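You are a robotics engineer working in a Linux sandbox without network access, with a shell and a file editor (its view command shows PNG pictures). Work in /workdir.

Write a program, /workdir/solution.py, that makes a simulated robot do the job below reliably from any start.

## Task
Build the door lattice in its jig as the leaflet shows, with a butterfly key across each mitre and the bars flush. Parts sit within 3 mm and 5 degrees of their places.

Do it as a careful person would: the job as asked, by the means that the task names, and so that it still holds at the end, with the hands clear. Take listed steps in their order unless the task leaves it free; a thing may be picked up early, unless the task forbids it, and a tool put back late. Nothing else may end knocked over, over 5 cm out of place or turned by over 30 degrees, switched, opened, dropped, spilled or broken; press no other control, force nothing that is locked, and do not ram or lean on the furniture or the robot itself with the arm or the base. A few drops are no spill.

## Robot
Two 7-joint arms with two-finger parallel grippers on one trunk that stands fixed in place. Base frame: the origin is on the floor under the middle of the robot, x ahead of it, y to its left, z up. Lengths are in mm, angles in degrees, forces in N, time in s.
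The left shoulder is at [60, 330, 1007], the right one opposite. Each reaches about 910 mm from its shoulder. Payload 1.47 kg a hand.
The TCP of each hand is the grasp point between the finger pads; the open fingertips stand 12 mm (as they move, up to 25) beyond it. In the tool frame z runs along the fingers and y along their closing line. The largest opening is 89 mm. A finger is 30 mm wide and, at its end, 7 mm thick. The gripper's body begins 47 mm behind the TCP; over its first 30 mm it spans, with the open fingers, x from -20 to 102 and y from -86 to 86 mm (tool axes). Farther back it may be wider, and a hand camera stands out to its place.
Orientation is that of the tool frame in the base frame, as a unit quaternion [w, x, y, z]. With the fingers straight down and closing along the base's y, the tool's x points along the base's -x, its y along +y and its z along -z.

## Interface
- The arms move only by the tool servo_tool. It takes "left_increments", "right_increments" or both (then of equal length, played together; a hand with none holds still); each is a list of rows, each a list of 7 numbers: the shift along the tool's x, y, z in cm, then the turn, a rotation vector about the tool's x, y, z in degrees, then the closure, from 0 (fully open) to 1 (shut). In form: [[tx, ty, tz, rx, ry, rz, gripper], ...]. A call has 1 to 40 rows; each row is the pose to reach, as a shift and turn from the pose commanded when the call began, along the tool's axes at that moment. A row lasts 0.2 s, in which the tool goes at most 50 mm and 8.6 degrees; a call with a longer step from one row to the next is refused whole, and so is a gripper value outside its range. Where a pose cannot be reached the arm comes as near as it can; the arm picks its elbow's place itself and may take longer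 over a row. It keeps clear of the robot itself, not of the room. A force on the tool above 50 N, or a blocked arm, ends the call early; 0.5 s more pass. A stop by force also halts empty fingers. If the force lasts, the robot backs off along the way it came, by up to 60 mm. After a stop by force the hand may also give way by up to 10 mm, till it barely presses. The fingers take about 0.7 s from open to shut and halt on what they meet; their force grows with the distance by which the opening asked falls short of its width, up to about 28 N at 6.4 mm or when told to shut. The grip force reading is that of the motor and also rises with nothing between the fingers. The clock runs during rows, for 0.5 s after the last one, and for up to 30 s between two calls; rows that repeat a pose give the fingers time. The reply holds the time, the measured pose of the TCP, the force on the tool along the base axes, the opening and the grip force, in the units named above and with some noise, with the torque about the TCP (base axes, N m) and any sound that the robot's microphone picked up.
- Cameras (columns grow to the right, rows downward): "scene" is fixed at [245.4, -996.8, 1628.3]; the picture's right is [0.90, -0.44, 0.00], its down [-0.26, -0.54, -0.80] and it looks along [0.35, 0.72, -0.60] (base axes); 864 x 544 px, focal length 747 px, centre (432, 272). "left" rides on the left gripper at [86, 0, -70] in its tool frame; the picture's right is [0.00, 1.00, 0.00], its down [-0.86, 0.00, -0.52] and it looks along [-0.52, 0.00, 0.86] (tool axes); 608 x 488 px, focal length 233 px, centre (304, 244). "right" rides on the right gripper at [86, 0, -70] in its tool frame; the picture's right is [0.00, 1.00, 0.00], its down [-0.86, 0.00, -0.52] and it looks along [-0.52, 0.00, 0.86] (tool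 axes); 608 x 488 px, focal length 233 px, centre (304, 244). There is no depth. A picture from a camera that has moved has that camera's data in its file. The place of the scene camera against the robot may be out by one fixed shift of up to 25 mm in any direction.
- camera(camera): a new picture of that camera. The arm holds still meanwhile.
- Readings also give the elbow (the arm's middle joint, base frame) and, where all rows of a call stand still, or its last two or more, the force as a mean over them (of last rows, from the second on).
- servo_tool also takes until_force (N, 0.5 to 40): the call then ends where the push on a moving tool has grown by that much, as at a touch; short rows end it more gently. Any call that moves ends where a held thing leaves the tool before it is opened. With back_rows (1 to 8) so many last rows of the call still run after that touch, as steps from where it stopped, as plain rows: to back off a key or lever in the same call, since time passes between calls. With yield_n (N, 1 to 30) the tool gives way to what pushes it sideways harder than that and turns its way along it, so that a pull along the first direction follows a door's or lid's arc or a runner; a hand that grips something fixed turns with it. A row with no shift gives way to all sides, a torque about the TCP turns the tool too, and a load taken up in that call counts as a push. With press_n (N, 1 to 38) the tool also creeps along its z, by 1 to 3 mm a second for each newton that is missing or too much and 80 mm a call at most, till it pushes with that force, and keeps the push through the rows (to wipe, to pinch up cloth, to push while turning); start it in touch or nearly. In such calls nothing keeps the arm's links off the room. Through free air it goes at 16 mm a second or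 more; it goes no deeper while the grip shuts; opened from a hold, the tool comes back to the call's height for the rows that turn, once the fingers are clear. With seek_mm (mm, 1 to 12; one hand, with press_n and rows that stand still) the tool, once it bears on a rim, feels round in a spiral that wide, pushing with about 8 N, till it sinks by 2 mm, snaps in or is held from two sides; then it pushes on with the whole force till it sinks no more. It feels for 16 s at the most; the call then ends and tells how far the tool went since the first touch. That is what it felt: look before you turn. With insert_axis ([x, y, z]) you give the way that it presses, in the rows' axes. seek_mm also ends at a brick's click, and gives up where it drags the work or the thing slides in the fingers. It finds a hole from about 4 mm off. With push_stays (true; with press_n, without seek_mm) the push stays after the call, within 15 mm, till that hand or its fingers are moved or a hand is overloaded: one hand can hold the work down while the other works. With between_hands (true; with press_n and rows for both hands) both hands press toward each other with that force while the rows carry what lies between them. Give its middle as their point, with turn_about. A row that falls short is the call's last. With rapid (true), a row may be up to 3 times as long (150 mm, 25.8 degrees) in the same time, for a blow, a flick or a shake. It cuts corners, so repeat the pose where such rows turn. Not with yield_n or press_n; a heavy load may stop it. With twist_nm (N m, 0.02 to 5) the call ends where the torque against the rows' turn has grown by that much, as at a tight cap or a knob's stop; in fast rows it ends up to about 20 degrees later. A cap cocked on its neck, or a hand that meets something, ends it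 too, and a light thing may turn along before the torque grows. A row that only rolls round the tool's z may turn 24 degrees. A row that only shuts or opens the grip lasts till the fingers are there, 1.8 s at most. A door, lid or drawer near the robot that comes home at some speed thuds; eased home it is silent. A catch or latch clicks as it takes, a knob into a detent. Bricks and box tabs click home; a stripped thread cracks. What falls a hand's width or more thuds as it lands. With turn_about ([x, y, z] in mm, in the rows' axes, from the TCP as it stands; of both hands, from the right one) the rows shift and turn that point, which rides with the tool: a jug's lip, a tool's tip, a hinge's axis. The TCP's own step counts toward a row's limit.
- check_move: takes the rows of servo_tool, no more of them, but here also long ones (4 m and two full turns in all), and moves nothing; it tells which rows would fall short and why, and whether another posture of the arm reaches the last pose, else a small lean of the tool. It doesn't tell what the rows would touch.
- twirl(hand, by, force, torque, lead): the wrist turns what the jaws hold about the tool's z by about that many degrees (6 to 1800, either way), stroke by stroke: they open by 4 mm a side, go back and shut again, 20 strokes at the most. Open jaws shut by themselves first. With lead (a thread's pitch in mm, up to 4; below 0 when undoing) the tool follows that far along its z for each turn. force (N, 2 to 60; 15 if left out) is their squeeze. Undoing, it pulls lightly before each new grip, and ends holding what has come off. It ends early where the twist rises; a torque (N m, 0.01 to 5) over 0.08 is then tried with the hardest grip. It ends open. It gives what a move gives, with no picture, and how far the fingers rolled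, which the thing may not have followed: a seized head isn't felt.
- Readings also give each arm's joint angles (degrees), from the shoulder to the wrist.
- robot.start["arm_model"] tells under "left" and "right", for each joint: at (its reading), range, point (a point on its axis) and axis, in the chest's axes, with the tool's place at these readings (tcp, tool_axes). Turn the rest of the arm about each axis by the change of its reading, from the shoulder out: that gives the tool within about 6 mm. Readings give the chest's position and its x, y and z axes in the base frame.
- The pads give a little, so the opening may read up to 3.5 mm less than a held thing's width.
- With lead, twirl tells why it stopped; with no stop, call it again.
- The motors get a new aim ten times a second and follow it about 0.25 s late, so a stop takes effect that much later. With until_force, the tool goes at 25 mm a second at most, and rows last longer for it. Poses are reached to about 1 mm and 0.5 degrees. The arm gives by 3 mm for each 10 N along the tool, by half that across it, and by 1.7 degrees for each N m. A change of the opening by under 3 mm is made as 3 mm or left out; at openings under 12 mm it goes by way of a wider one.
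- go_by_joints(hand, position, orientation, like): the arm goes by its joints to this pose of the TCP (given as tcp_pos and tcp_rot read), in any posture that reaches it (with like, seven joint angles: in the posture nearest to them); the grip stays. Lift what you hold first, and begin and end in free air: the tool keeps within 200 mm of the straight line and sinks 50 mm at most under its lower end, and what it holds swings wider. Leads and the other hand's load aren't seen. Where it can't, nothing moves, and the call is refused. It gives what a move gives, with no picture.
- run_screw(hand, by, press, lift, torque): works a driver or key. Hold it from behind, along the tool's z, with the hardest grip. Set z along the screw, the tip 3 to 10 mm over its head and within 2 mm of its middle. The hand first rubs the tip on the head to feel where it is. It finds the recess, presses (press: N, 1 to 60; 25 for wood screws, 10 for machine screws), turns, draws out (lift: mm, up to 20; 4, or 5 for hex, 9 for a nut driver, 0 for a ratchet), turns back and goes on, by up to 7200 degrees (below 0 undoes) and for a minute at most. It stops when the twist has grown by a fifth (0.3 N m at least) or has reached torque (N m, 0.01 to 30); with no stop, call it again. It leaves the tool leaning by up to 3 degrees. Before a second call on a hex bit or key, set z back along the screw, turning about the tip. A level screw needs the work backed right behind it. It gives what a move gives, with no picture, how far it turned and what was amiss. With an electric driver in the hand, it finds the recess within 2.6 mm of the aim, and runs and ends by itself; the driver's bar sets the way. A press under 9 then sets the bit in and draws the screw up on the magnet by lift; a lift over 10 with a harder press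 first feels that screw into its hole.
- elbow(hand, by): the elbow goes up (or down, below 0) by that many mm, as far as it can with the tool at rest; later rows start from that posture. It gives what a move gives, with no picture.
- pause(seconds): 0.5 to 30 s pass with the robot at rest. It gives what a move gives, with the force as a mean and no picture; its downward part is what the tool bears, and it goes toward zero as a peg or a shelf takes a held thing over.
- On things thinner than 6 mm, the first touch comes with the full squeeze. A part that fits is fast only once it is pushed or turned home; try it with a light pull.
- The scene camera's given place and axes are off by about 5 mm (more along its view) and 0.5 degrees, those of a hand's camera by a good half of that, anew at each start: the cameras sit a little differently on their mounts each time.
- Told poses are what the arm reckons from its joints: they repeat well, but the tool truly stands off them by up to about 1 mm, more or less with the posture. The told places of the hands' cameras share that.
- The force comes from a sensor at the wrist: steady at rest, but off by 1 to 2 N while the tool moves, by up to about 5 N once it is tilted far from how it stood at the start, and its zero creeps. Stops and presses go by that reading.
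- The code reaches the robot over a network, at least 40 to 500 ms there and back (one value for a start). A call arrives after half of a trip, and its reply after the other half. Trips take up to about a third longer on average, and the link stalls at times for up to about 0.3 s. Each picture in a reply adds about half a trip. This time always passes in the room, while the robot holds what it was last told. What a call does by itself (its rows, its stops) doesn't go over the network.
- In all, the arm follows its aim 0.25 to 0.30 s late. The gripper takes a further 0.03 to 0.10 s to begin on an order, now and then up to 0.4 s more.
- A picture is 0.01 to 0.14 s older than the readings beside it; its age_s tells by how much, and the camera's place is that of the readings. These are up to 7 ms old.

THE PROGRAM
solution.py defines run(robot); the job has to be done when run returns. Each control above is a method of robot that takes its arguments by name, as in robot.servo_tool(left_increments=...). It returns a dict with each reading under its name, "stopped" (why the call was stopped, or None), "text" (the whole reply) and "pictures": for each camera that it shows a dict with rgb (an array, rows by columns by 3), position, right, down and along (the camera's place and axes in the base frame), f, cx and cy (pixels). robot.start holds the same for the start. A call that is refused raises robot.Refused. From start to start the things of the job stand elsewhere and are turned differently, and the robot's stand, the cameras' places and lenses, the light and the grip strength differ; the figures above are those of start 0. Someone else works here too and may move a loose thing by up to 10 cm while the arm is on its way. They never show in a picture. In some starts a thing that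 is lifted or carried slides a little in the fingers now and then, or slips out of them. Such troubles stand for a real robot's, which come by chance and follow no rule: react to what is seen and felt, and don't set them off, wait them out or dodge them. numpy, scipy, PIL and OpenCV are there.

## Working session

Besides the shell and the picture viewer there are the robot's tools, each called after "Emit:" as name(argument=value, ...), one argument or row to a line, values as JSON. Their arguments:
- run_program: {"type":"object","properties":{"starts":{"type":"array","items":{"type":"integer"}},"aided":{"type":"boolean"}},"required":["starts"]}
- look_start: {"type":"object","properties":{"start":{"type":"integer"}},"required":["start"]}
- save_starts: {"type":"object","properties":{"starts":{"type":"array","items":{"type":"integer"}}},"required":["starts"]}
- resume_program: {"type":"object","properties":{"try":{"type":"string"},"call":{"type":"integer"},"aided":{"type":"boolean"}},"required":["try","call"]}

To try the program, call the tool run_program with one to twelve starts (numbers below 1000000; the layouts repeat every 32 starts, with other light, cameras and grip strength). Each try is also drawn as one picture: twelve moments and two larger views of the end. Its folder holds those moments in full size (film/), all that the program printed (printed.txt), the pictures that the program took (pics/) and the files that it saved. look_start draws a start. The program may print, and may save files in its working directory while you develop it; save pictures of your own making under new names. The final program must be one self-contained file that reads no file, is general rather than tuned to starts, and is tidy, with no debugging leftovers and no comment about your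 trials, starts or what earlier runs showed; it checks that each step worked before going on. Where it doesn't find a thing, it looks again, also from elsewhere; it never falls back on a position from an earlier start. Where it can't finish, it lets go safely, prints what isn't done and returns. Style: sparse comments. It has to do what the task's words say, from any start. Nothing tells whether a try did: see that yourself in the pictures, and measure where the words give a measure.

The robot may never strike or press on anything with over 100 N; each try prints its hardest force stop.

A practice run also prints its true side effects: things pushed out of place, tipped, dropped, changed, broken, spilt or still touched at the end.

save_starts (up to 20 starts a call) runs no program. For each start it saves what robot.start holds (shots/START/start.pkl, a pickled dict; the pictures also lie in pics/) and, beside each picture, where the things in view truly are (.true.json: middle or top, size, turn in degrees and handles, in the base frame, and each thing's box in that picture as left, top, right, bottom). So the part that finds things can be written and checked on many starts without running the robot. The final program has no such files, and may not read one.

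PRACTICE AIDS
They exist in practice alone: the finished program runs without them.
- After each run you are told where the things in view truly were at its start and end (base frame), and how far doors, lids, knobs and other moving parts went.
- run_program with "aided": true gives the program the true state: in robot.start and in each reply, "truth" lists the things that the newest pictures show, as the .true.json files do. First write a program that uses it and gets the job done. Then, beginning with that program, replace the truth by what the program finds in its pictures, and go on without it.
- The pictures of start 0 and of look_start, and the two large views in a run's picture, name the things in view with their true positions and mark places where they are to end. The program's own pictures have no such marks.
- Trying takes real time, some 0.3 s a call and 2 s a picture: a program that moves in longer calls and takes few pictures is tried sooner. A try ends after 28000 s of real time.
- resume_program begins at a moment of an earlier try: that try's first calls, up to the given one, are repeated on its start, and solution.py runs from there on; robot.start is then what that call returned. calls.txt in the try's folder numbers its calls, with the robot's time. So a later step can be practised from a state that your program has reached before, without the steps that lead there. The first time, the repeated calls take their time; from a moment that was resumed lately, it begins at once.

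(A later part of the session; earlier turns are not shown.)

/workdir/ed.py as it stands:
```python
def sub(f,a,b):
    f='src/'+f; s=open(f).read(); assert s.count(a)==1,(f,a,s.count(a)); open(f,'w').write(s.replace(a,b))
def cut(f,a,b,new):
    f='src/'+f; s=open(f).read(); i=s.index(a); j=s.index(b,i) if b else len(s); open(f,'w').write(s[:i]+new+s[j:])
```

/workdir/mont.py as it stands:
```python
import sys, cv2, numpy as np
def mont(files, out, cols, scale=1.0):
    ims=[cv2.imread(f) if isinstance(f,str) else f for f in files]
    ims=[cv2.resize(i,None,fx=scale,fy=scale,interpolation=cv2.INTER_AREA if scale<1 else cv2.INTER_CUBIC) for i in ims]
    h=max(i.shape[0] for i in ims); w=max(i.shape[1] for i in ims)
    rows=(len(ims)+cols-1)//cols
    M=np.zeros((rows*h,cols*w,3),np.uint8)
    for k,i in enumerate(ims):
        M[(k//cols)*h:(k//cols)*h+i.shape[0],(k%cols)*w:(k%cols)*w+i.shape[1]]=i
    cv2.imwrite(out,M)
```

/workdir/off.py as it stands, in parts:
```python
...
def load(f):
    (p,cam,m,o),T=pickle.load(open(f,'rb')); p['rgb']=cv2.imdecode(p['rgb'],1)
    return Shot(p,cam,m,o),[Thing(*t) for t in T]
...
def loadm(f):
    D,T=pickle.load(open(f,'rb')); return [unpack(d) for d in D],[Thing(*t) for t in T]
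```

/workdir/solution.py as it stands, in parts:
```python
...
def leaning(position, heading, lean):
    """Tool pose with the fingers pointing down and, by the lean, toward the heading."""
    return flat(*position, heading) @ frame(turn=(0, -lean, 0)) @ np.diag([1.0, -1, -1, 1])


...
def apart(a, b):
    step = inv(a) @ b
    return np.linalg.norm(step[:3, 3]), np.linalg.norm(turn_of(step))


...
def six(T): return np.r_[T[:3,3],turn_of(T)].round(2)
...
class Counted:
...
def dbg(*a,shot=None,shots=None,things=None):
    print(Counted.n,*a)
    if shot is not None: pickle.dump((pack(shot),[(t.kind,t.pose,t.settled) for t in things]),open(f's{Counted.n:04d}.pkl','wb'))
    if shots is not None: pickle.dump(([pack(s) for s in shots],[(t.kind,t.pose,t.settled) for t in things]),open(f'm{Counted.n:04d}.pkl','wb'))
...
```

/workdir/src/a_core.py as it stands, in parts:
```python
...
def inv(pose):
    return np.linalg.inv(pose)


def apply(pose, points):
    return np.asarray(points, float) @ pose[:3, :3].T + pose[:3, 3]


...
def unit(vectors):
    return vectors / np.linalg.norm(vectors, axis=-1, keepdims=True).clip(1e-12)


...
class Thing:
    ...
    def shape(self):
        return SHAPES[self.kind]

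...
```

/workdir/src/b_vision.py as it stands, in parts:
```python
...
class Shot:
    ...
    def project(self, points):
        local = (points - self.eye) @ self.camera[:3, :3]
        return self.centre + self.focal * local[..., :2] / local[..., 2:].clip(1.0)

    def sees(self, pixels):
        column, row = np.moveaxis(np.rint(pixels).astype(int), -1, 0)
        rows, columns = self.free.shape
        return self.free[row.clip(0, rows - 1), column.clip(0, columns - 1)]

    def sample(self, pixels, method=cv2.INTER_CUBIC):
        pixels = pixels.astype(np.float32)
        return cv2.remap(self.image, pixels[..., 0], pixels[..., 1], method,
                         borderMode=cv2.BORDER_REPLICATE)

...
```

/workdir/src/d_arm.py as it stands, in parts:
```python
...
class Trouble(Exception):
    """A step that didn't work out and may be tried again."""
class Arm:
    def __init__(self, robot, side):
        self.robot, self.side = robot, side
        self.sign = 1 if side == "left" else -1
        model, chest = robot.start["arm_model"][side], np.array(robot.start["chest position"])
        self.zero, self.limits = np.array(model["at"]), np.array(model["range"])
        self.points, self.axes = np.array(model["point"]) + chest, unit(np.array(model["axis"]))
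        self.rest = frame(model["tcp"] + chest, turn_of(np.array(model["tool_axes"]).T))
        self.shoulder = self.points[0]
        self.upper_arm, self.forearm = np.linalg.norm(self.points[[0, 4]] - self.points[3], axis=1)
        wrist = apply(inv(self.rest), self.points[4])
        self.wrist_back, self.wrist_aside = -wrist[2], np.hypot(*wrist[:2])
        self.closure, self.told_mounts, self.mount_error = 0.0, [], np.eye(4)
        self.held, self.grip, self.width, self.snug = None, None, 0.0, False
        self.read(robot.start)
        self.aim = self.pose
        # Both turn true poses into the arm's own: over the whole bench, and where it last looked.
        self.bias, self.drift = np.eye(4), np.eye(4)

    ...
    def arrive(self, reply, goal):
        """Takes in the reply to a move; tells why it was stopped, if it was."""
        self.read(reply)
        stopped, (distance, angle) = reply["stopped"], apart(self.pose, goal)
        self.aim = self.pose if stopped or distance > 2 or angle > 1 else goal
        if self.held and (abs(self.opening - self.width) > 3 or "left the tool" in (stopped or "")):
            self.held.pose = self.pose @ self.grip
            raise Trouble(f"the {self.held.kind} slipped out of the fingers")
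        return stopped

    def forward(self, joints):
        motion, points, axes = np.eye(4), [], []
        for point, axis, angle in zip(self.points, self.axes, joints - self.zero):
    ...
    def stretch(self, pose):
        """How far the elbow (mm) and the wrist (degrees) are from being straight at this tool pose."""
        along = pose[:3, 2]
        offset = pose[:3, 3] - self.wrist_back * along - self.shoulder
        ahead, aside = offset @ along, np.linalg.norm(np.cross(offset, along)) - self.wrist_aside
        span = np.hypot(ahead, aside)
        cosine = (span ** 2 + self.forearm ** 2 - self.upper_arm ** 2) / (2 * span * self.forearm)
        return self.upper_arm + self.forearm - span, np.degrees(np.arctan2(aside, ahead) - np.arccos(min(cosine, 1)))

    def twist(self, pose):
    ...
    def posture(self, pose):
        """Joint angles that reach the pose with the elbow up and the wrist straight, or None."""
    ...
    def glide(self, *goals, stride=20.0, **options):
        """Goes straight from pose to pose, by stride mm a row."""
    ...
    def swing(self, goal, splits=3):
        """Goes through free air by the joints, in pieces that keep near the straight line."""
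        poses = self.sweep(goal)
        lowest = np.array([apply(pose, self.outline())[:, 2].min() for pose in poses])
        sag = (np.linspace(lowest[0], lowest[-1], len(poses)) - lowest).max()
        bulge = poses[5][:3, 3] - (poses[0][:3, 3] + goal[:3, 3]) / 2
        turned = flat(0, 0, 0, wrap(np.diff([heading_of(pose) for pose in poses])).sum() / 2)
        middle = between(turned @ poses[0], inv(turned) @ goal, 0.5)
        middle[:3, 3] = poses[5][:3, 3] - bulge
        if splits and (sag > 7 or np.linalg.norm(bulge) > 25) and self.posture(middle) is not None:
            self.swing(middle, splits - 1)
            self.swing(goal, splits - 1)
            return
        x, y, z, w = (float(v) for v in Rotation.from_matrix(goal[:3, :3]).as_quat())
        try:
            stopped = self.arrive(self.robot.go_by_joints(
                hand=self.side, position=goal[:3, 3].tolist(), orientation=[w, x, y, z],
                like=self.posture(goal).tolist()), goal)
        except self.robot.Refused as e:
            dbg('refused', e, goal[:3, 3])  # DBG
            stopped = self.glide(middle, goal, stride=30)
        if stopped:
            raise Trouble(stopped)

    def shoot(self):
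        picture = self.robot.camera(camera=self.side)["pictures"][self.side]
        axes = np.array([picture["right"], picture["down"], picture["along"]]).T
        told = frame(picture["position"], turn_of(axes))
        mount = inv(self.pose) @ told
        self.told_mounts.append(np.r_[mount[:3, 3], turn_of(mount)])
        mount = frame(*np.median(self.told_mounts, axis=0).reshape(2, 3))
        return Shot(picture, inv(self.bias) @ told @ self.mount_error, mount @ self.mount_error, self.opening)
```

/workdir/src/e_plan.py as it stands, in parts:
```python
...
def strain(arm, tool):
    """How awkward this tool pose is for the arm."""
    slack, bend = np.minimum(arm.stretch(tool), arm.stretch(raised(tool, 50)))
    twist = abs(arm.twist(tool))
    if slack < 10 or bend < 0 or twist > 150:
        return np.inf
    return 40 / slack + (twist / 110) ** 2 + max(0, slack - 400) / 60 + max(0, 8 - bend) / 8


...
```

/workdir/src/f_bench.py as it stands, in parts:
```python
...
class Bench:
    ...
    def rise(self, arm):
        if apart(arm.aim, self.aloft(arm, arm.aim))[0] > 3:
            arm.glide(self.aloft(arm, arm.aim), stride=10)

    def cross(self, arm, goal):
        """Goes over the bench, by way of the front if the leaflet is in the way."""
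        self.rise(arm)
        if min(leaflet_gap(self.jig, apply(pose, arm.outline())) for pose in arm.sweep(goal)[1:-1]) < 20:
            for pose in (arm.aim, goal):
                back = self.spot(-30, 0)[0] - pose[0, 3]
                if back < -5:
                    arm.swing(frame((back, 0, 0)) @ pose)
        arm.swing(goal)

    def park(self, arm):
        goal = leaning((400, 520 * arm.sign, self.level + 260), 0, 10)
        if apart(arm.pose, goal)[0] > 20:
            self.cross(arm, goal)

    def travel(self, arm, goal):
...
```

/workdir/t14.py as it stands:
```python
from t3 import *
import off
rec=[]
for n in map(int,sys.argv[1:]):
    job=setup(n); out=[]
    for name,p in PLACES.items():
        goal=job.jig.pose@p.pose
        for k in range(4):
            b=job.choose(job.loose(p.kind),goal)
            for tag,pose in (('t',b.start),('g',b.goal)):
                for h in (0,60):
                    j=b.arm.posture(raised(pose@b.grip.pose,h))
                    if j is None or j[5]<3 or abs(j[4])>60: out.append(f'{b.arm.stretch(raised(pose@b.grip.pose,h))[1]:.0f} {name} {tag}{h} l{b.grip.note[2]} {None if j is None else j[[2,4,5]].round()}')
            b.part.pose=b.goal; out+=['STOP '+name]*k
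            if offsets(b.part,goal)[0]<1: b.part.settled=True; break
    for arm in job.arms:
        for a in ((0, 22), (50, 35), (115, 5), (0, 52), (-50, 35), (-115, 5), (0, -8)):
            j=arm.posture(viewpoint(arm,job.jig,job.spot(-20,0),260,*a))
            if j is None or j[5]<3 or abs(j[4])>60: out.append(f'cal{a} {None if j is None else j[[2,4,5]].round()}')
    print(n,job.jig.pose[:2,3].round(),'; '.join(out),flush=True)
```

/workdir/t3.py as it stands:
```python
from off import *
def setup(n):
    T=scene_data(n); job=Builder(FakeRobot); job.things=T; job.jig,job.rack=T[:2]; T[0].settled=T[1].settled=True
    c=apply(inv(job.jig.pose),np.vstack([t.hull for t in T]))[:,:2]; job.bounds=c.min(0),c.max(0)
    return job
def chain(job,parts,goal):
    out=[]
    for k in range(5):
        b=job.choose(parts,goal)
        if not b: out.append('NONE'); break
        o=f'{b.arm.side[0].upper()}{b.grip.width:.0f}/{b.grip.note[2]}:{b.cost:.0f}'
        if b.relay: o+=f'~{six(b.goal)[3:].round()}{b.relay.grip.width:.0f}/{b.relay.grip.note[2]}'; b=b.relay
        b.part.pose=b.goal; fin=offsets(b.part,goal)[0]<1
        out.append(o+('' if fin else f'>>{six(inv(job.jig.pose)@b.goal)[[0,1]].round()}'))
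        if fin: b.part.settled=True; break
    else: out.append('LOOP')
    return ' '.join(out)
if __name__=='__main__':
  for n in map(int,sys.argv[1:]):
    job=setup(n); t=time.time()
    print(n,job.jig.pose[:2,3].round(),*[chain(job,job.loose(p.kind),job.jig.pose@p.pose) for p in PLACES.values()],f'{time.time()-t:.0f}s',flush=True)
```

```bash
cd /workdir && cat > tmp/e.py <<'EOF'
from ed import *
sub('d_arm.py','''        return self.upper_arm + self.forearm - span, np.degrees(np.arctan2(aside, ahead) - np.arccos(min(cosine, 1)))
''','''        bend = np.arctan2(aside, ahead) - np.arccos(min(cosine, 1)) - self.kink
        return self.upper_arm + self.forearm - span, np.degrees(bend)
''')
sub('d_arm.py','''        wrist = apply(inv(self.rest)''','''        self.kink = np.arccos(abs(unit(self.points[4] - self.points[3]) @ self.axes[4]))
        wrist = apply(inv(self.rest)''')
sub('e_plan.py','max(0, 8 - bend) / 8','max(0, 1 - bend / 10)')
EOF
PYTHONPATH=. python tmp/e.py; sed -i "s/^    for arm in job.arms:/    for arm in job.arms[:0]:/" t14.py; sh par.sh t14.py | cut -c1-400; sh par.sh t3.py | cut -c1-300
```

```text
0 [721.  80.] 1 upper bar 1 t0 l30 [-9. -7.  1.]
1 [671.  29.] 
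2 [621. 130.] 
3 [671.  30.] 
4 [721.  30.] 7 far right key t0 l40 [ 6. 78. 33.]; 14 far right key t60 l40 [ 4. 69. 36.]; 2 lower bar 2 t0 l30 [-12. -11.   3.]
5 [621. -20.] 
6 [722. -70.] STOP far rail
7 [670. -21.] 24 far left key t0 l40 [ 5. 61. 45.]
8 [670.  30.] 
9 [621.  79.] 
10 [671.  80.] 0 upper bar 1 t0 l30 [-9. -6.  0.]
11 [621. -20.] 
12 [621.  30.] 3 far rail t0 l20 [-3. -5.  3.]
13 [671.  80.] 0 upper bar 1 t0 l30 [-9. -6.  0.]
14 [671. -70.] 
15 [571. -20.] 
16 [720.  30.] 2 lower bar 2 t0 l30 [-12. -11.   3.]
17 [671. 130.] STOP upper bar 1; 2 upper bar 2 t0 l30 [-12. -11.   2.]
18 [721.  29.] 14 far right key t0 l40 [11. 63. 29.]; STOP far right key
19 [671. -20.] 1 lower bar 1 t0 l30 [-11.  -9.   1.]
20 [721.  80.] 1 upper bar 1 t0 l30 [-9. -6.  1.]
21 [671. -20.] 11 far left key t0 l40 [ -5. -74.  37.]; 19 far left key t60 l40 [ -2. -66.  41.]; 8 far right key t0 l30 [ 6. 66. 23.]; 0 lower bar 1 t0 l30 [-9. -6.  0.]
22 [671.  80.] STOP left rail; 0 upper bar 1 t0 l30 [-9. -6.  0.]
23 [671.  80.] 0 upper bar 1 t0 l30 [-9. -6.  0.]
24 [721. -20.] STOP right rail; 7 near right key t0 l30 [ -9. -62.  20.]
25 [621.  80.] 
26 [721. -20.] 2 far right key t0 l30 [ -9. -68.  16.]
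27 [621.  29.] 
28 [721.  79.] 1 far right key t0 l40 [-8. -5.  1.]; 1 upper bar 1 t0 l30 [-9. -6.  1.]
29 [721. 132.] STOP upper bar 1
30 [721.  30.] 16 far left key t0 l40 [-10. -63.  33.]; 24 far right key t0 l40 [ 5. 61. 44.]; 2 lower bar 2 t0 l30 [-12. -11.   3.]
31 [621.  79.] 
0 [721.  80.] L32/20:2 L32/30:3 L43/26:13 L32/20:1 L16/30:8 L28/40:9 R16/20:8 R28/30:5 R43/45:10 L8/30:4 R8/30:4 R8/20:3 R8/30:5 R8/30:4 R8/20:3 R8/20:2 5s
1 [671.  29.] L32/20:2 L32/30:3 L43/18:12 L32/20:2 L28/20:6 R28/40:7 R28/10:5 R28/20:3 L8/40:4 R8/20:3 R8/20:2 R8/20:2 R8/20:2 R8/20:2 R8/20:2 R8/20:1 6s
2 [621. 130.] L32/20:2 L43/14:11 L32/20:3 L32/20:2 L28/20:3 L28/20:3 L28/20:3 R28/20:3 L8/20:3 L8/20:3 R8/20:2 R8/20:2 R8/20:4 R8/20:2 R8/20:2 R8/20:2 6s
3 [671.  30.] L32/20:2 L32/20:2 L43/18:12 L32/20:2 L28/20:6 L28/40:6 R28/20:5 R28/10:9 L8/40:5 R8/20:3 R8/20:2 R8/20:2 R8/20:2 R8/20:2 R8/20:2 R8/20:1 6s
4 [721.  30.] L32/20:2 L32/30:3 L43/26:14 L32/20:2 L16/30:8 R16/40:9 L28/20:3 R28/20:3 R43/45:9 R8/30:8 R8/20:3 R8/20:2 R8/30:3 R8/20:3 R8/20:2 R8/20:2 6s
5 [621. -20.] L32/20:2 R32/10:8 L32/20:6 L32/20:1 L28/20:4 R28/20:4 R28/20:4 R16/10:7 R8/20:2 R8/20:2 R8/20:2 R8/20:2 R8/20:2 R8/20:2 R8/20:2 R8/20:1 6s
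6 [722. -70.] L32/20:2 L32/30:6 L32/20:14>>[-95. 275.] R43/26:12 L32/20:2 R28/40:9 R16/30:9 L28/20:4 R28/10:3 R43/25:8 R8/30:4 R8/20:2 R8/20:2 R8/20:2 R8/20:2 R8/20:2 R8/20:2 11s
7 [670. -21.] L32/20:2 L32/30:3 L43/22:13 L32/20:1 R28/40:6 R28/20:6 L28/20:3 R28/10:3 R8/20:5 R8/20:3 R8/20:2 R8/20:4 R8/20:2 R8/20:2 R8/20:2 R8/20:1 6s
8 [670.  30.] L32/20:2 L43/14:12 L43/18:12 L32/20:1 L28/20:5 L28/40:7 R28/10:4 R28/10:5 L8/40:5 R8/20:3 R8/20:2 R8/20:2 R8/20:2 R8/20:2 R8/20:2 R8/20:1 6s
9 [621.  79.] L32/20:2 L32/20:4 L32/20:3 L32/10:3 L28/20:3 L28/20:4 R28/10:4 R28/10:3 L8/30:3 R8/20:2 R8/20:2 R8/20:4 R8/20:2 R8/20:2 R8/20:2 R8/20:1 6s
10 [671.  80.] L32/20:2 L32/20:2 L43/14:11 L43/14:13 L28/20:5 L28/30:6 R16/20:8 R28/10:3 L8/30:4 L8/20:4 R8/20:2 R8/20:2 R8/30:4 R8/20:2 R8/20:2 R8/20:1 6s
11 [621. -20.] L32/20:2 L32/20:3 L32/20:6 L32/20:1 L28/20:4 R28/20:4 R28/20:4 L28/40:7 R8/20:2 R8/20:2 R8/20:2 R8/20:2 R8/20:2 R8/20:2 R8/20:2 R8/20:1 6s
12 [621.  30.] L32/20:2 L32/20:2 L32/20:5 L32/10:2 L28/20:4 L28/30:5 R28/10:4 R16/40:8 R8/20:3 R8/20:2 R8/20:2 R8/20:2 R8/20:2 R8/20:1 R8/20:2 R8/20:1 6s
13 [671.  80.] L32/20:2 L32/10:8 L43/14:11 L32/20:3 L28/20:4 L28/30:5 L28/20:3 R28/20:3 L8/30:4 L8/40:4 R8/20:2 R8/20:4 R8/30:4 R8/20:2 R8/20:2 R8/20:1 6s
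14 [671. -70.] L32/20:2 L32/20:4 R43/14:11 L32/20:2 R28/30:5 R28/20:5 L28/20:3 R28/10:3 R8/20:3 R8/20:2 R8/20:2 R8/20:2 R8/20:2 R8/20:2 R8/20:2 R8/20:1 6s
15 [571. -20.] L32/20:2 L32/10:6 L32/20:3 L32/10:2 R28/20:3 R28/10:3 L28/10:3 R28/10:3 R8/20:2 R8/20:2 R8/20:2 L8/20:2 R8/20:2 R8/20:2 R8/20:2 R8/20:2 6s
16 [720.  30.] L32/20:2 L43/26:16 L31/22:14 L32/20:2 L16/40:9 R16/40:9 L28/20:4 R28/20:3 R43/45:9 R8/30:8 R8/20:3 R8/20:2 R8/30:3 R8/20:3 R8/20:2 R8/20:2 5s
17 [671. 130.] L32/20:2 L32/20:2 L43/14:11 L32/10:7 L28/20:4 L28/30:5 L28/20:4 R28/10:3 L8/30:4 L8/30:3 R8/20:3 R8/20:2 R8/20:3>>[-185. -125.] L8/20:1 R8/30:4 R8/20:2 R8/20:2 9s
18 [721.  29.] L32/20:2 L32/30:3 L43/26:14 L32/20:2 L16/40:9 R28/20:11>>[-185.   75.] R16/40:9 L28/20:4 R28/20:3 R43/45:9 L8/30:5 R8/20:3 R8/20:2 R8/30:3 R8/20:3 R8/20:2 R8/20:2 10s
19 [671. -20.] L32/20:2 L31/14:13 L43/22:13 L32/20:2 L28/40:7 R28/20:7 R28/10:4 L28/10:6 R8/30:5 R8/20:2 R8/20:2 R8/20:2 R8/20:2 R8/20:2 R8/20:2 R8/20:1 6s
20 [721.  80.] L32/20:2 L32/20:2 L43/26:13 L32/20:1 L28/40:7 L28/40:8 L28/20:3 R28/20:3 R43/45:10 L8/40:6 R8/30:4 R8/30:5 R8/30:5 R8/30:4 R8/20:3 R8/20:2 6s
21 [671. -20.] L32/20:2 L32/20:3 L43/22:13 L32/20:2 R28/40:6 R28/30:5 R28/20:4 R28/20:4 R8/30:5 R8/20:2 R8/20:2 R8/20:4 R8/20:2 R8/20:2 R8/20:2 R8/20:1 6s
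22 [671.  80.] L32/20:2 L32/20:2 L43/14:11 L32/20:5>>[-185.  250.] L32/20:2 L28/20:4 L28/30:5 L28/20:3 R28/20:3 L8/20:3 L8/40:4 R8/20:2 R8/20:2 R8/30:4 R8/20:2 R8/20:2 R8/20:1 8s
23 [671.  80.] L32/20:3 L32/20:4 L43/14:11 L32/20:1 L28/30:5 L28/30:5 R16/10:7 R28/20:3 L8/30:4 L8/30:3 R8/20:2 R8/20:2 R8/30:4 R8/20:2 R8/20:2 R8/20:2 6s
24 [721. -20.] L32/20:2 L32/20:4>>[-185.  175.] R32/20:2 L31/26:15 L32/30:3 L16/40:9 R16/40:9 R28/20:5 R28/30:6 R43/35:9 R8/30:6 R8/20:3 R8/10:4 R8/20:3 R8/20:2 R8/20:2 R8/20:2 11s
25 [621.  80.] L32/20:3 L32/10:5 L32/20:3 L32/20:1 L28/20:4 L28/20:4 L28/20:4 R28/10:4 L8/20:2 R8/20:2 R8/20:2 R8/20:2 R8/20:2 R8/20:2 R8/20:2 R8/20:1 6s
26 [721. -20.] L32/20:2 L31/26:14 R43/26:14 L32/20:2 L16/40:9 R16/30:9 L28/20:3 R28/20:3 R43/35:9 R8/40:5 R8/20:2 R8/20:3 R8/20:3 R8/20:2 R8/20:2 R8/20:2 6s
27 [621.  29.] L32/20:2 L32/20:4 L32/20:4 L32/20:2 L28/20:4 R28/20:4 R28/10:4 R28/20:4 L8/20:2 R8/20:2 R8/20:2 L8/20:2 R8/20:2 R8/20:1 R8/20:2 R8/20:1 6s
28 [721.  79.] L32/20:2 L32/20:2 L43/26:13 L43/14:17 L28/40:7 L28/40:8 L28/20:3 R28/20:3 R43/45:10 L8/30:4 R8/30:4 R8/20:2 R8/30:5 R8/30:4 R8/20:3 R8/20:2 6s
29 [721. 132.] L32/20:2 L32/20:2 L43/22:12 L32/20:1 L28/30:6 L28/40:6 L28/20:4 R28/20:3 L43/35:8 L8/40:5 L8/40:4 R8/30:3 R8/20:4>>[-185. -125.] L8/20:2 R8/30:5 R8/30:4 R8/30:3 10s
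30 [721.  30.] L32/20:2 L43/26:17 L31/26:15 L32/20:2 L16/40:8 R16/40:9 L28/20:3 R28/10:3 R43/45:9 R8/30:8 R8/20:3 R8/20:2 R8/30:3 R8/20:3 R8/20:2 R8/20:2 6s
31 [621.  79.] L32/20:2 L32/20:2 L32/20:3 L43/14:12 L28/20:3 L28/20:4 L28/20:3 R28/20:3 L8/20:2 R8/20:2 R8/20:2 R8/20:2 R8/20:2 R8/20:2 R8/20:2 R8/20:1 6s
```

```bash
cd /workdir && cat > tmp/e.py <<'EOF'
from ed import *
sub('d_arm.py','''            raise Trouble(f"the {self.held.kind} slipped out of the fingers")
        return stopped
''','''            raise Trouble(f"the {self.held.kind} slipped out of the fingers")
        if distance > 10 and not stopped:
            raise Trouble("the arm fell short of a pose")
        return stopped
''')
cut('d_arm.py','        x, y, z, w = (float(v) for v in Rotation.from_matrix(goal','    def shoot(','''        elif not self.set_joints(goal, self.posture(goal)) and self.glide(middle, goal, stride=30):
            raise Trouble("the hand met something on its way")

    def set_joints(self, goal, joints):
        """Tells whether the robot found a way to the pose, with about these joint angles."""
        x, y, z, w = (float(v) for v in Rotation.from_matrix(goal[:3, :3]).as_quat())
        try:
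            reply = self.robot.go_by_joints(hand=self.side, position=goal[:3, 3].tolist(),
                                            orientation=[w, x, y, z], like=joints.tolist())
        except self.robot.Refused:
            dbg('refused', goal[:3, 3], self.joints, joints.round())  # DBG
            return False
        if self.arrive(reply, goal):
            raise Trouble("the hand met something on its way")
        return True

    def unwind(self, place):
        """Turns the wrist back if it has flipped over, at a place with room above and ahead."""
        if abs(self.joints[4]) > 100 and self.joints[5] < -15:
            dbg('UNWIND', self.joints)  # DBG
            with contextlib.suppress(Trouble):
                self.glide(place)
            for joints in np.linspace(self.joints, self.posture(place), 6)[1:]:
                self.set_joints(self.forward(joints)[0], joints)

''')
sub('d_arm.py','''            self.swing(goal, splits - 1)
            return
''','''            self.swing(goal, splits - 1)
''')
sub('f_bench.py','''        self.rise(arm)
        if min(leaflet''','''        self.rise(arm)
        arm.unwind(self.parking(arm))
        if min(leaflet''')
sub('f_bench.py','''    def park(self, arm):
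        goal = leaning((400, 520 * arm.sign, self.level + 260), 0, 10)
        if apart(arm.pose, goal)[0] > 20:
            self.cross(arm, goal)
''','''    def parking(self, arm):
        return leaning((400, 520 * arm.sign, self.level + 260), 0, 10)

    def park(self, arm):
        if apart(arm.pose, self.parking(arm))[0] > 20:
            self.cross(arm, self.parking(arm))
''')
EOF
PYTHONPATH=. python tmp/e.py; cat > tmp/probe.py <<'EOF'

def run(robot):
    import builtins
    global print
    print=P=builtins.print
    try:
        arm=Arm(Counted(robot),'right')
        arm.unwind(leaning((400,-520,1000),0,10)); P(arm.joints,six(arm.pose))
    except Exception: P(traceback.format_exc())
EOF
sh mk.sh; cat tmp/probe.py >> solution.py; cat v7.py v8.py; grep -nE "INJECT|anyhow|found|TROUBLE|inspect|tour" runs/023_start3/log.txt | sed -n '17,70p' | cut -c1-150
```

```text
from off import *
# run:start:call:x:y[:half]  crops of all shots in an m-file around a base-frame point
ims=[]
for a in sys.argv[1:]:
    r,n,c,x,y,*h=a.split(':'); h=float(h[0]) if h else 40
    S,T=loadm(f'runs/{r}_start{n}/m{int(c):04d}.pkl'); P=np.array([float(x),float(y),768.])
    for s in S[:4]:
        c0=s.project(P); hh=h*s.focal/((P-s.eye)@s.camera[:3,2]); sc=470/(2*hh)
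        im=draw(s,T,sc); x0,y0=((c0-hh)*sc).astype(int).clip(0); im=im[y0:y0+470,x0:x0+470]; ims.append(cv2.copyMakeBorder(im,0,470-im.shape[0],0,470-im.shape[1],0))
mont(ims,'tmp/a.png',4)
from off import *
ims=[]
for a in sys.argv[1:]:
    r,n,c,*k=a.split(':')
    S,T=loadm(f'runs/{r}_start{n}/m{int(c):04d}.pkl')
    for s in ([S[int(i)] for i in k] or S[:3]): ims.append(draw(s,T,1.05))
mont(ims,'tmp/a.png',3)
20:81 found key 1.0 [493.12  50.14 739.44   0.    -0.    29.29]
27:95 INJECT rail
28:99 TROUBLE the rail slipped out of the fingers
29:114 inspect [592.44  93.4  754.44]
30:114 anyhow rail 0.97 [594.28  94.   754.09   1.58   1.09 -60.  ]
93:215 inspect [670.58  29.61 754.44]
104:227 INJECT key
105:231 TROUBLE the key slipped out of the fingers
106:241 inspect [778.56 139.   754.44]
107:241 anyhow key 0.64 [ 859.73  116.98  813.91  -41.72   -1.03 -111.21]
108:252 inspect [859.73 116.98 754.44]
109:252 anyhow key 0.59 [ 875.15  117.14  821.03   91.98 -122.48  -29.86]
110:281 tour
112:281 found upper bar 1.0 [ 695.6  -355.26  744.42    0.     -0.      0.  ]
113:281 anyhow key 0.43 [461.81 187.07 814.04 -32.87 -54.36  68.52]
114:296 inspect [461.81 187.07 754.44]
115:296 anyhow key 0.45 [415.87 206.59 853.64 111.85 110.35  -1.64]
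116:309 inspect [670.58  29.61 754.44]
126:324 INJECT key
127:328 TROUBLE the key slipped out of the fingers
128:338 inspect [779.31 138.49 754.44]
129:338 anyhow key 0.65 [859.79 124.58 817.12  59.92  56.48  21.94]
130:349 inspect [859.79 124.58 754.44]
131:349 anyhow key 0.56 [860.41 116.76 816.06  94.11  55.44  83.15]
132:377 tour
133:377 found key 0.77 [936.73 106.39 739.44   0.     0.    62.92]
134:377 anyhow key 1.0 [732.84  41.58 750.54   1.05  -0.44 -32.92]
135:385 inspect [670.58  29.61 754.44]
145:402 INJECT key
146:406 TROUBLE the key slipped out of the fingers
147:418 inspect [778.7  139.78 754.44]
149:418 anyhow key 0.99 [837.99 131.42 750.65  -1.09 -56.37  -3.58]
150:445 tour
151:445 anyhow key 1.0 [718.97 108.64 750.41  -0.03  -2.86 169.73]
152:454 inspect [670.58  29.61 754.44]
177:496 refused it found no way there; nothing moved [ 656.39 -301.51  835.27]
178:498 refused it found no way there; nothing moved [ 679.44 -255.41  835.25]
179:500 refused it found no way there; nothing moved [ 702.04 -209.04  835.6 ]
180:502 refused it found no way there; nothing moved [ 724.91 -163.22  835.59]
181:504 refused it found no way there; nothing moved [ 748.09 -117.66  836.  ]
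183:506 refused it found no way there; nothing moved [770.66 -71.59 835.59]
193:513 TROUBLE a move was refused: row 1 steps farther than a row can; nothing moved
194:515 refused it found no way there; nothing moved [ 697.44 -130.65  835.4 ]
195:517 refused it found no way there; nothing moved [ 665.38 -111.34  835.43]
196:519 refused it found no way there; nothing moved [633.38 -91.9  835.39]
197:521 refused it found no way there; nothing moved [601.26 -72.72 835.48]
198:523 refused it found no way there; nothing moved [569.28 -53.39 835.15]
199:525 refused it found no way there; nothing moved [537.19 -34.09 835.29]
200:527 refused it found no way there; nothing moved [505.15 -14.64 834.97]
201:529 refused it found no way there; nothing moved [473.02   4.52 835.59]
205:550 inspect [485.6    4.49 754.44]
206:550 found key 1.0 [485.51   4.18 739.45   0.    -0.   -90.61]
212:570 INJECT key
213:574 TROUBLE the key slipped out of the fingers
```

Emit:
resume_program(
  try="023_start6",
  call=266,
)

```text
start 6: the program ran to its end; ended at 384 s after 6 calls; force stops 0; side effects: none; picture: runs/028_start6/film.png
truly, at the start (base frame, mm): 
truly, at the end (base frame, mm): 
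0 UNWIND [  23.8   74.    -5.    27.4  149.1  -55.4 -116.8]
[-30.1 -23.4  -1.6 136.8   5.5  58.  -34. ] [ 400.1  -519.6   999.7  -179.3     0.18  -15.84]
```

```bash
cd /workdir && OMP_NUM_THREADS=1 python v8.py 023:3:241 023:3:418
```

```text
(no output)
```

View /workdir/tmp/a.png

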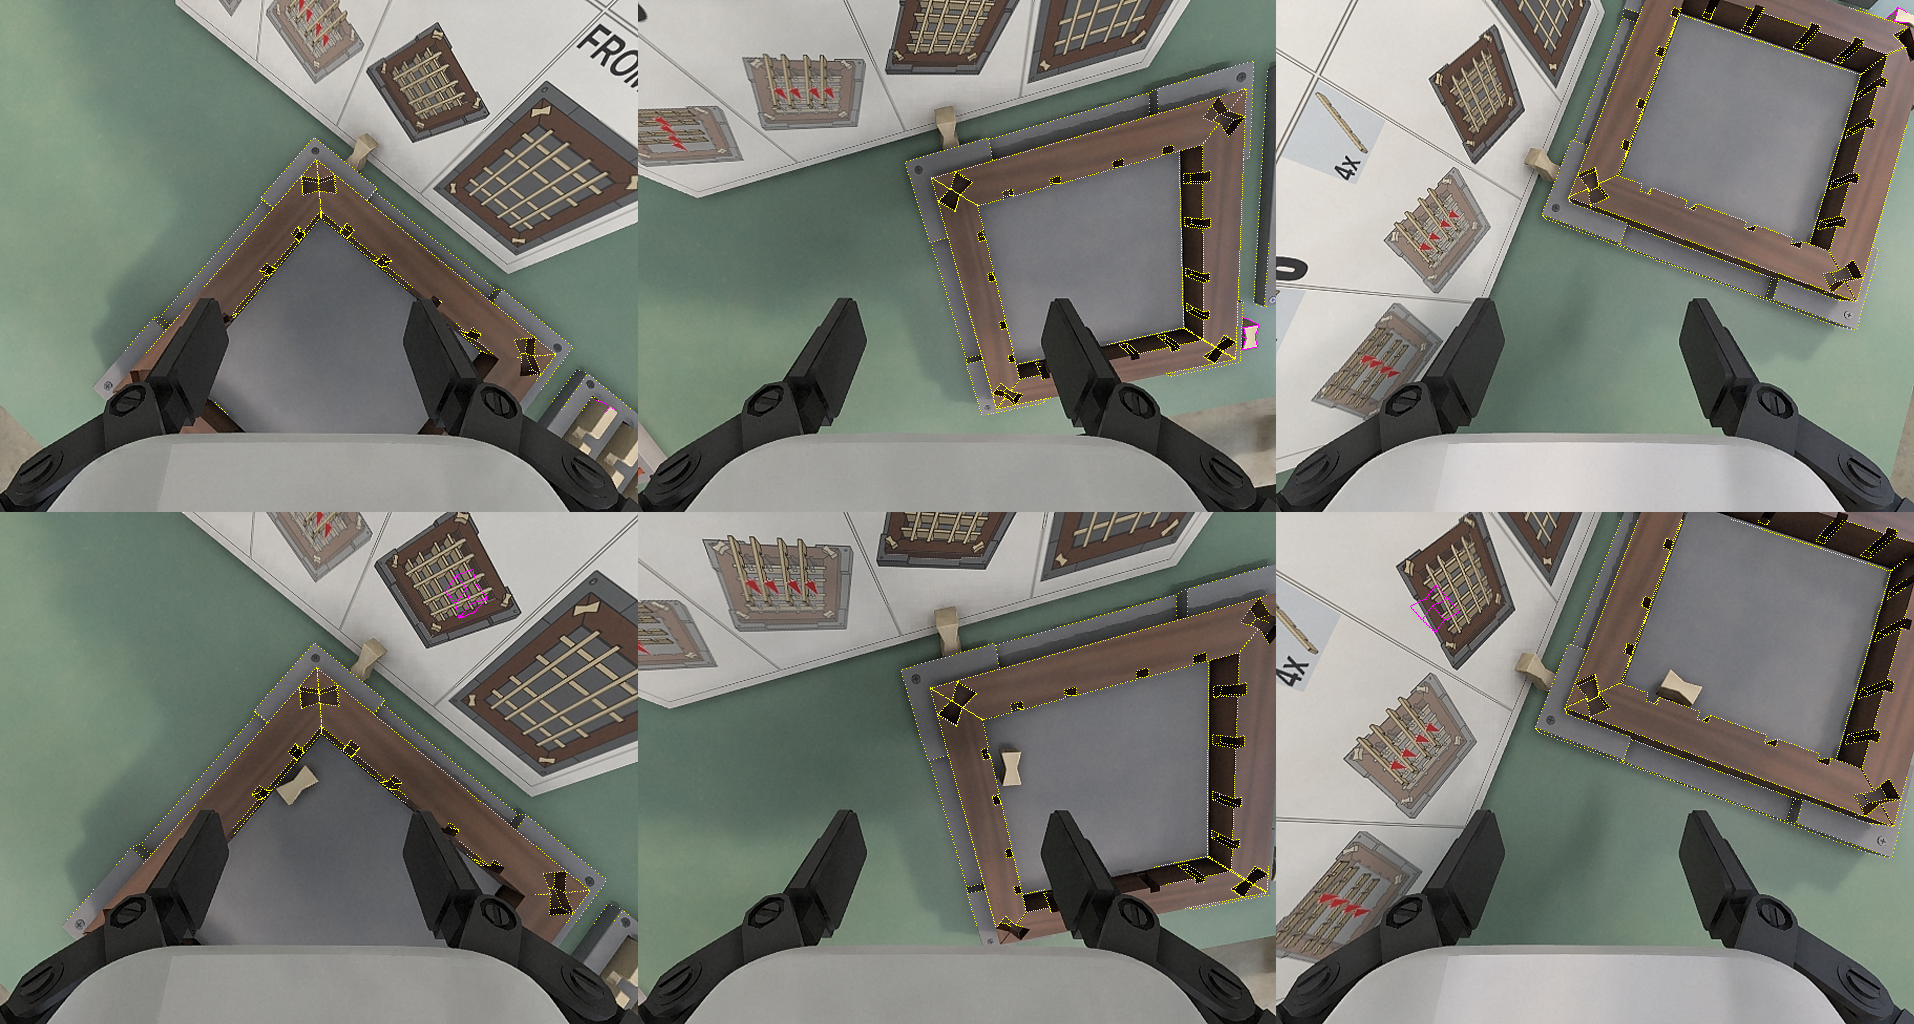

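```bash
cd /workdir && python - <<'EOF'
import json,glob
for n in (0,3,6,15):
    fs=glob.glob(f'shots/{n}/pics/*scene*.true.json')
    d=json.load(open(fs[0]))
    items=d if isinstance(d,list) else d.get('things',d)
    print(n,[ (i.get('name'),) for i in items][:40] if n==0 else '')
    for i in items:
        if any(k in i.get('name','') for k in ('leaf','jig','stand','sheet')): print('   ',str(i)[:300])
EOF
cat > t15.py <<'EOF'
from off import *
ims=[]
for f in sys.argv[1:]:
    f=sorted(glob.glob(f'runs/{f}/m*.pkl'))[0]
    S,T=loadm(f); jig=T[0]
    xs=np.arange(260,-260,-1.); ys=np.arange(640,-640,-1.)
    G=apply(jig.pose,np.stack([*np.meshgrid(xs,ys,indexing='ij'),np.zeros((len(xs),len(ys)))],-1))
    acc=np.zeros((*G.shape[:2],3)); best=np.zeros(G.shape[:2])
    for s in S:
        px=s.project(G); w=s.sees(px)*(-unit(G-s.eye)[...,2]); c=s.sample(px,cv2.INTER_LINEAR); acc[w>best]=c[w>best]; best=np.maximum(best,w)
    im=acc[...,::-1].clip(0,255).astype(np.uint8).copy()
    for x in (150,170,190,-200,-220,-240): im[260-x,::12]=(0,0,255)
    for y in (-300,0,300): im[::12,640-y]=(0,0,255)
    ims.append(cv2.resize(im,None,fx=.75,fy=.75,interpolation=cv2.INTER_AREA) if 0 else im[:,160:-160])
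mont(ims,'tmp/a.png',2)
EOF
OMP_NUM_THREADS=1 python t15.py 023_start3 023_start6 023_start15 023_start29 023_start9 023_start16
```

```text
Traceback (most recent call last):
  File "<stdin>", line 4, in <module>
IndexError: list index out of range
```

View /workdir/tmp/a.png

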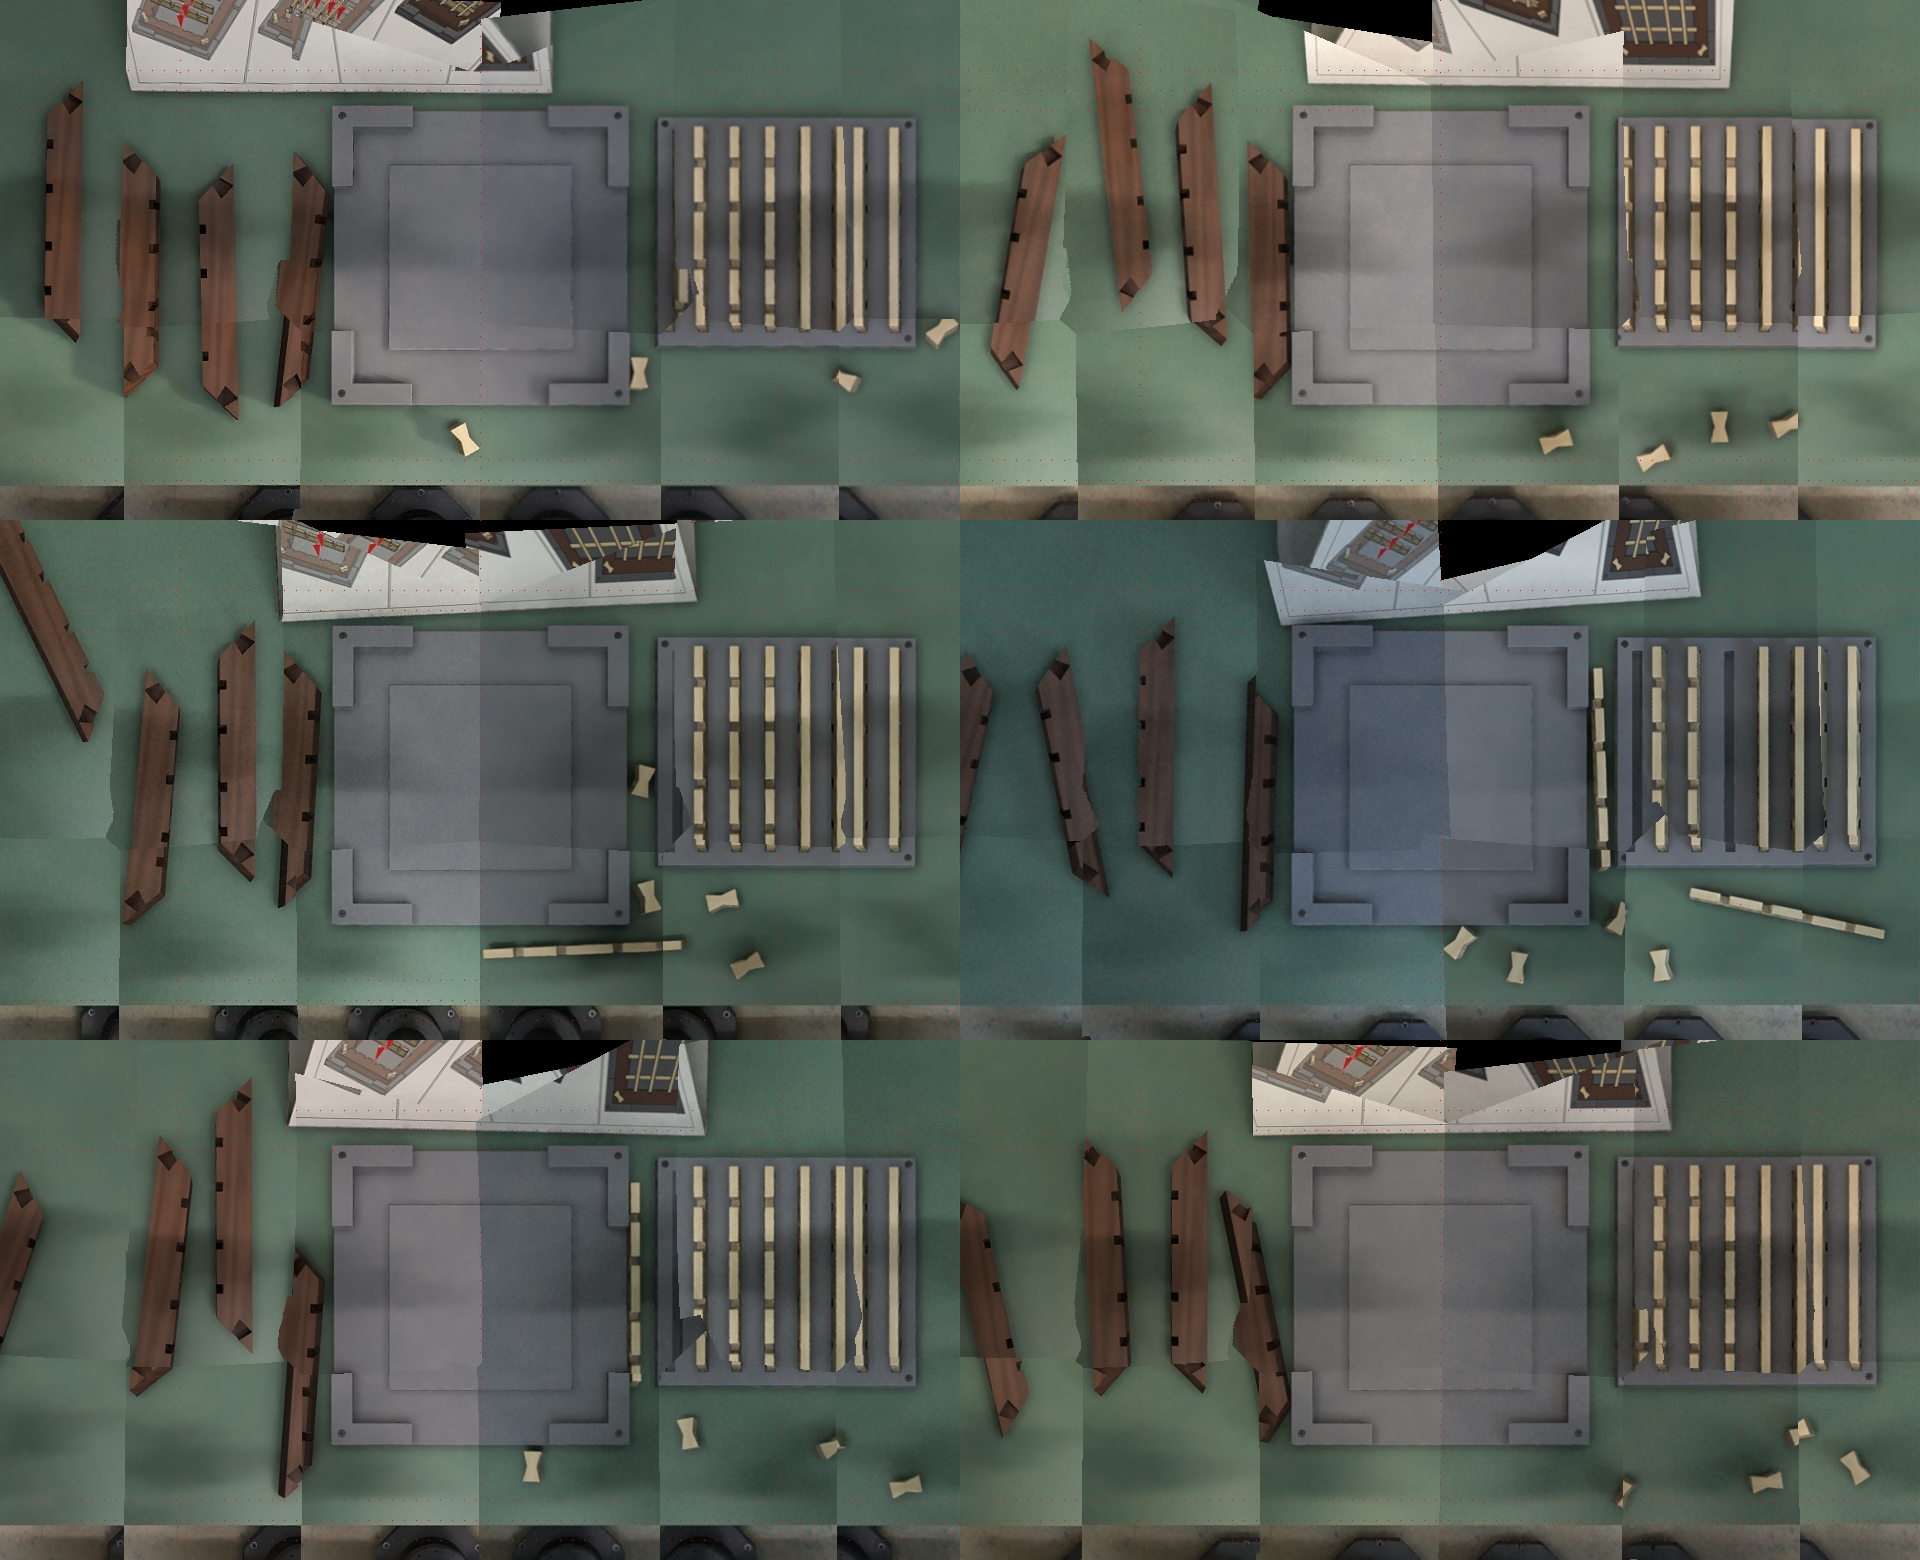

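```bash
cd /workdir && for f in runs/01[0-9]_start*/log.txt runs/02[0-2]_start*/log.txt; do grep -E "==|held|left the tool|slipped|TROUBLE|INJECT|anyhow" $f | awk -v f=$f '/==/{p=$0; h=0} /held/{h++} /INJECT/{inj=1} /left the tool|slipped/{ if(!inj && p!=q){ split(p,a," "); print f, a[1], a[3], a[4], a[5], "checks",h, "at",$1; q=p}; inj=0}' ; done | cut -c1-140; ls runs | sed 's/_start.*//' | sort | uniq -c | awk '{printf "%s:%s ",$2,$1}'
```

```text
runs/016_start0/log.txt 107 right rail left checks 2 at 119
runs/016_start8/log.txt 101 right rail left checks 1 at 110
runs/020_start0/log.txt 85 rail left (array([-10.9, checks 2 at 100
runs/020_start2/log.txt 84 rail left (array([-10.9, checks 1 at 97
runs/020_start8/log.txt 115 rail left (array([ checks 1 at 124
runs/022_start0/log.txt 165 rail left (array([10.9, checks 1 at 173
runs/022_start0/log.txt 344 key right (array([ checks 1 at 355
002:1 004:1 005:1 006:1 007:1 008:1 009:12 010:10 011:10 012:12 013:10 014:10 015:2 016:12 017:12 018:10 019:10 020:12 021:1 022:12 023:8 024:1 025:1 026:1 027:1 028:1 
```

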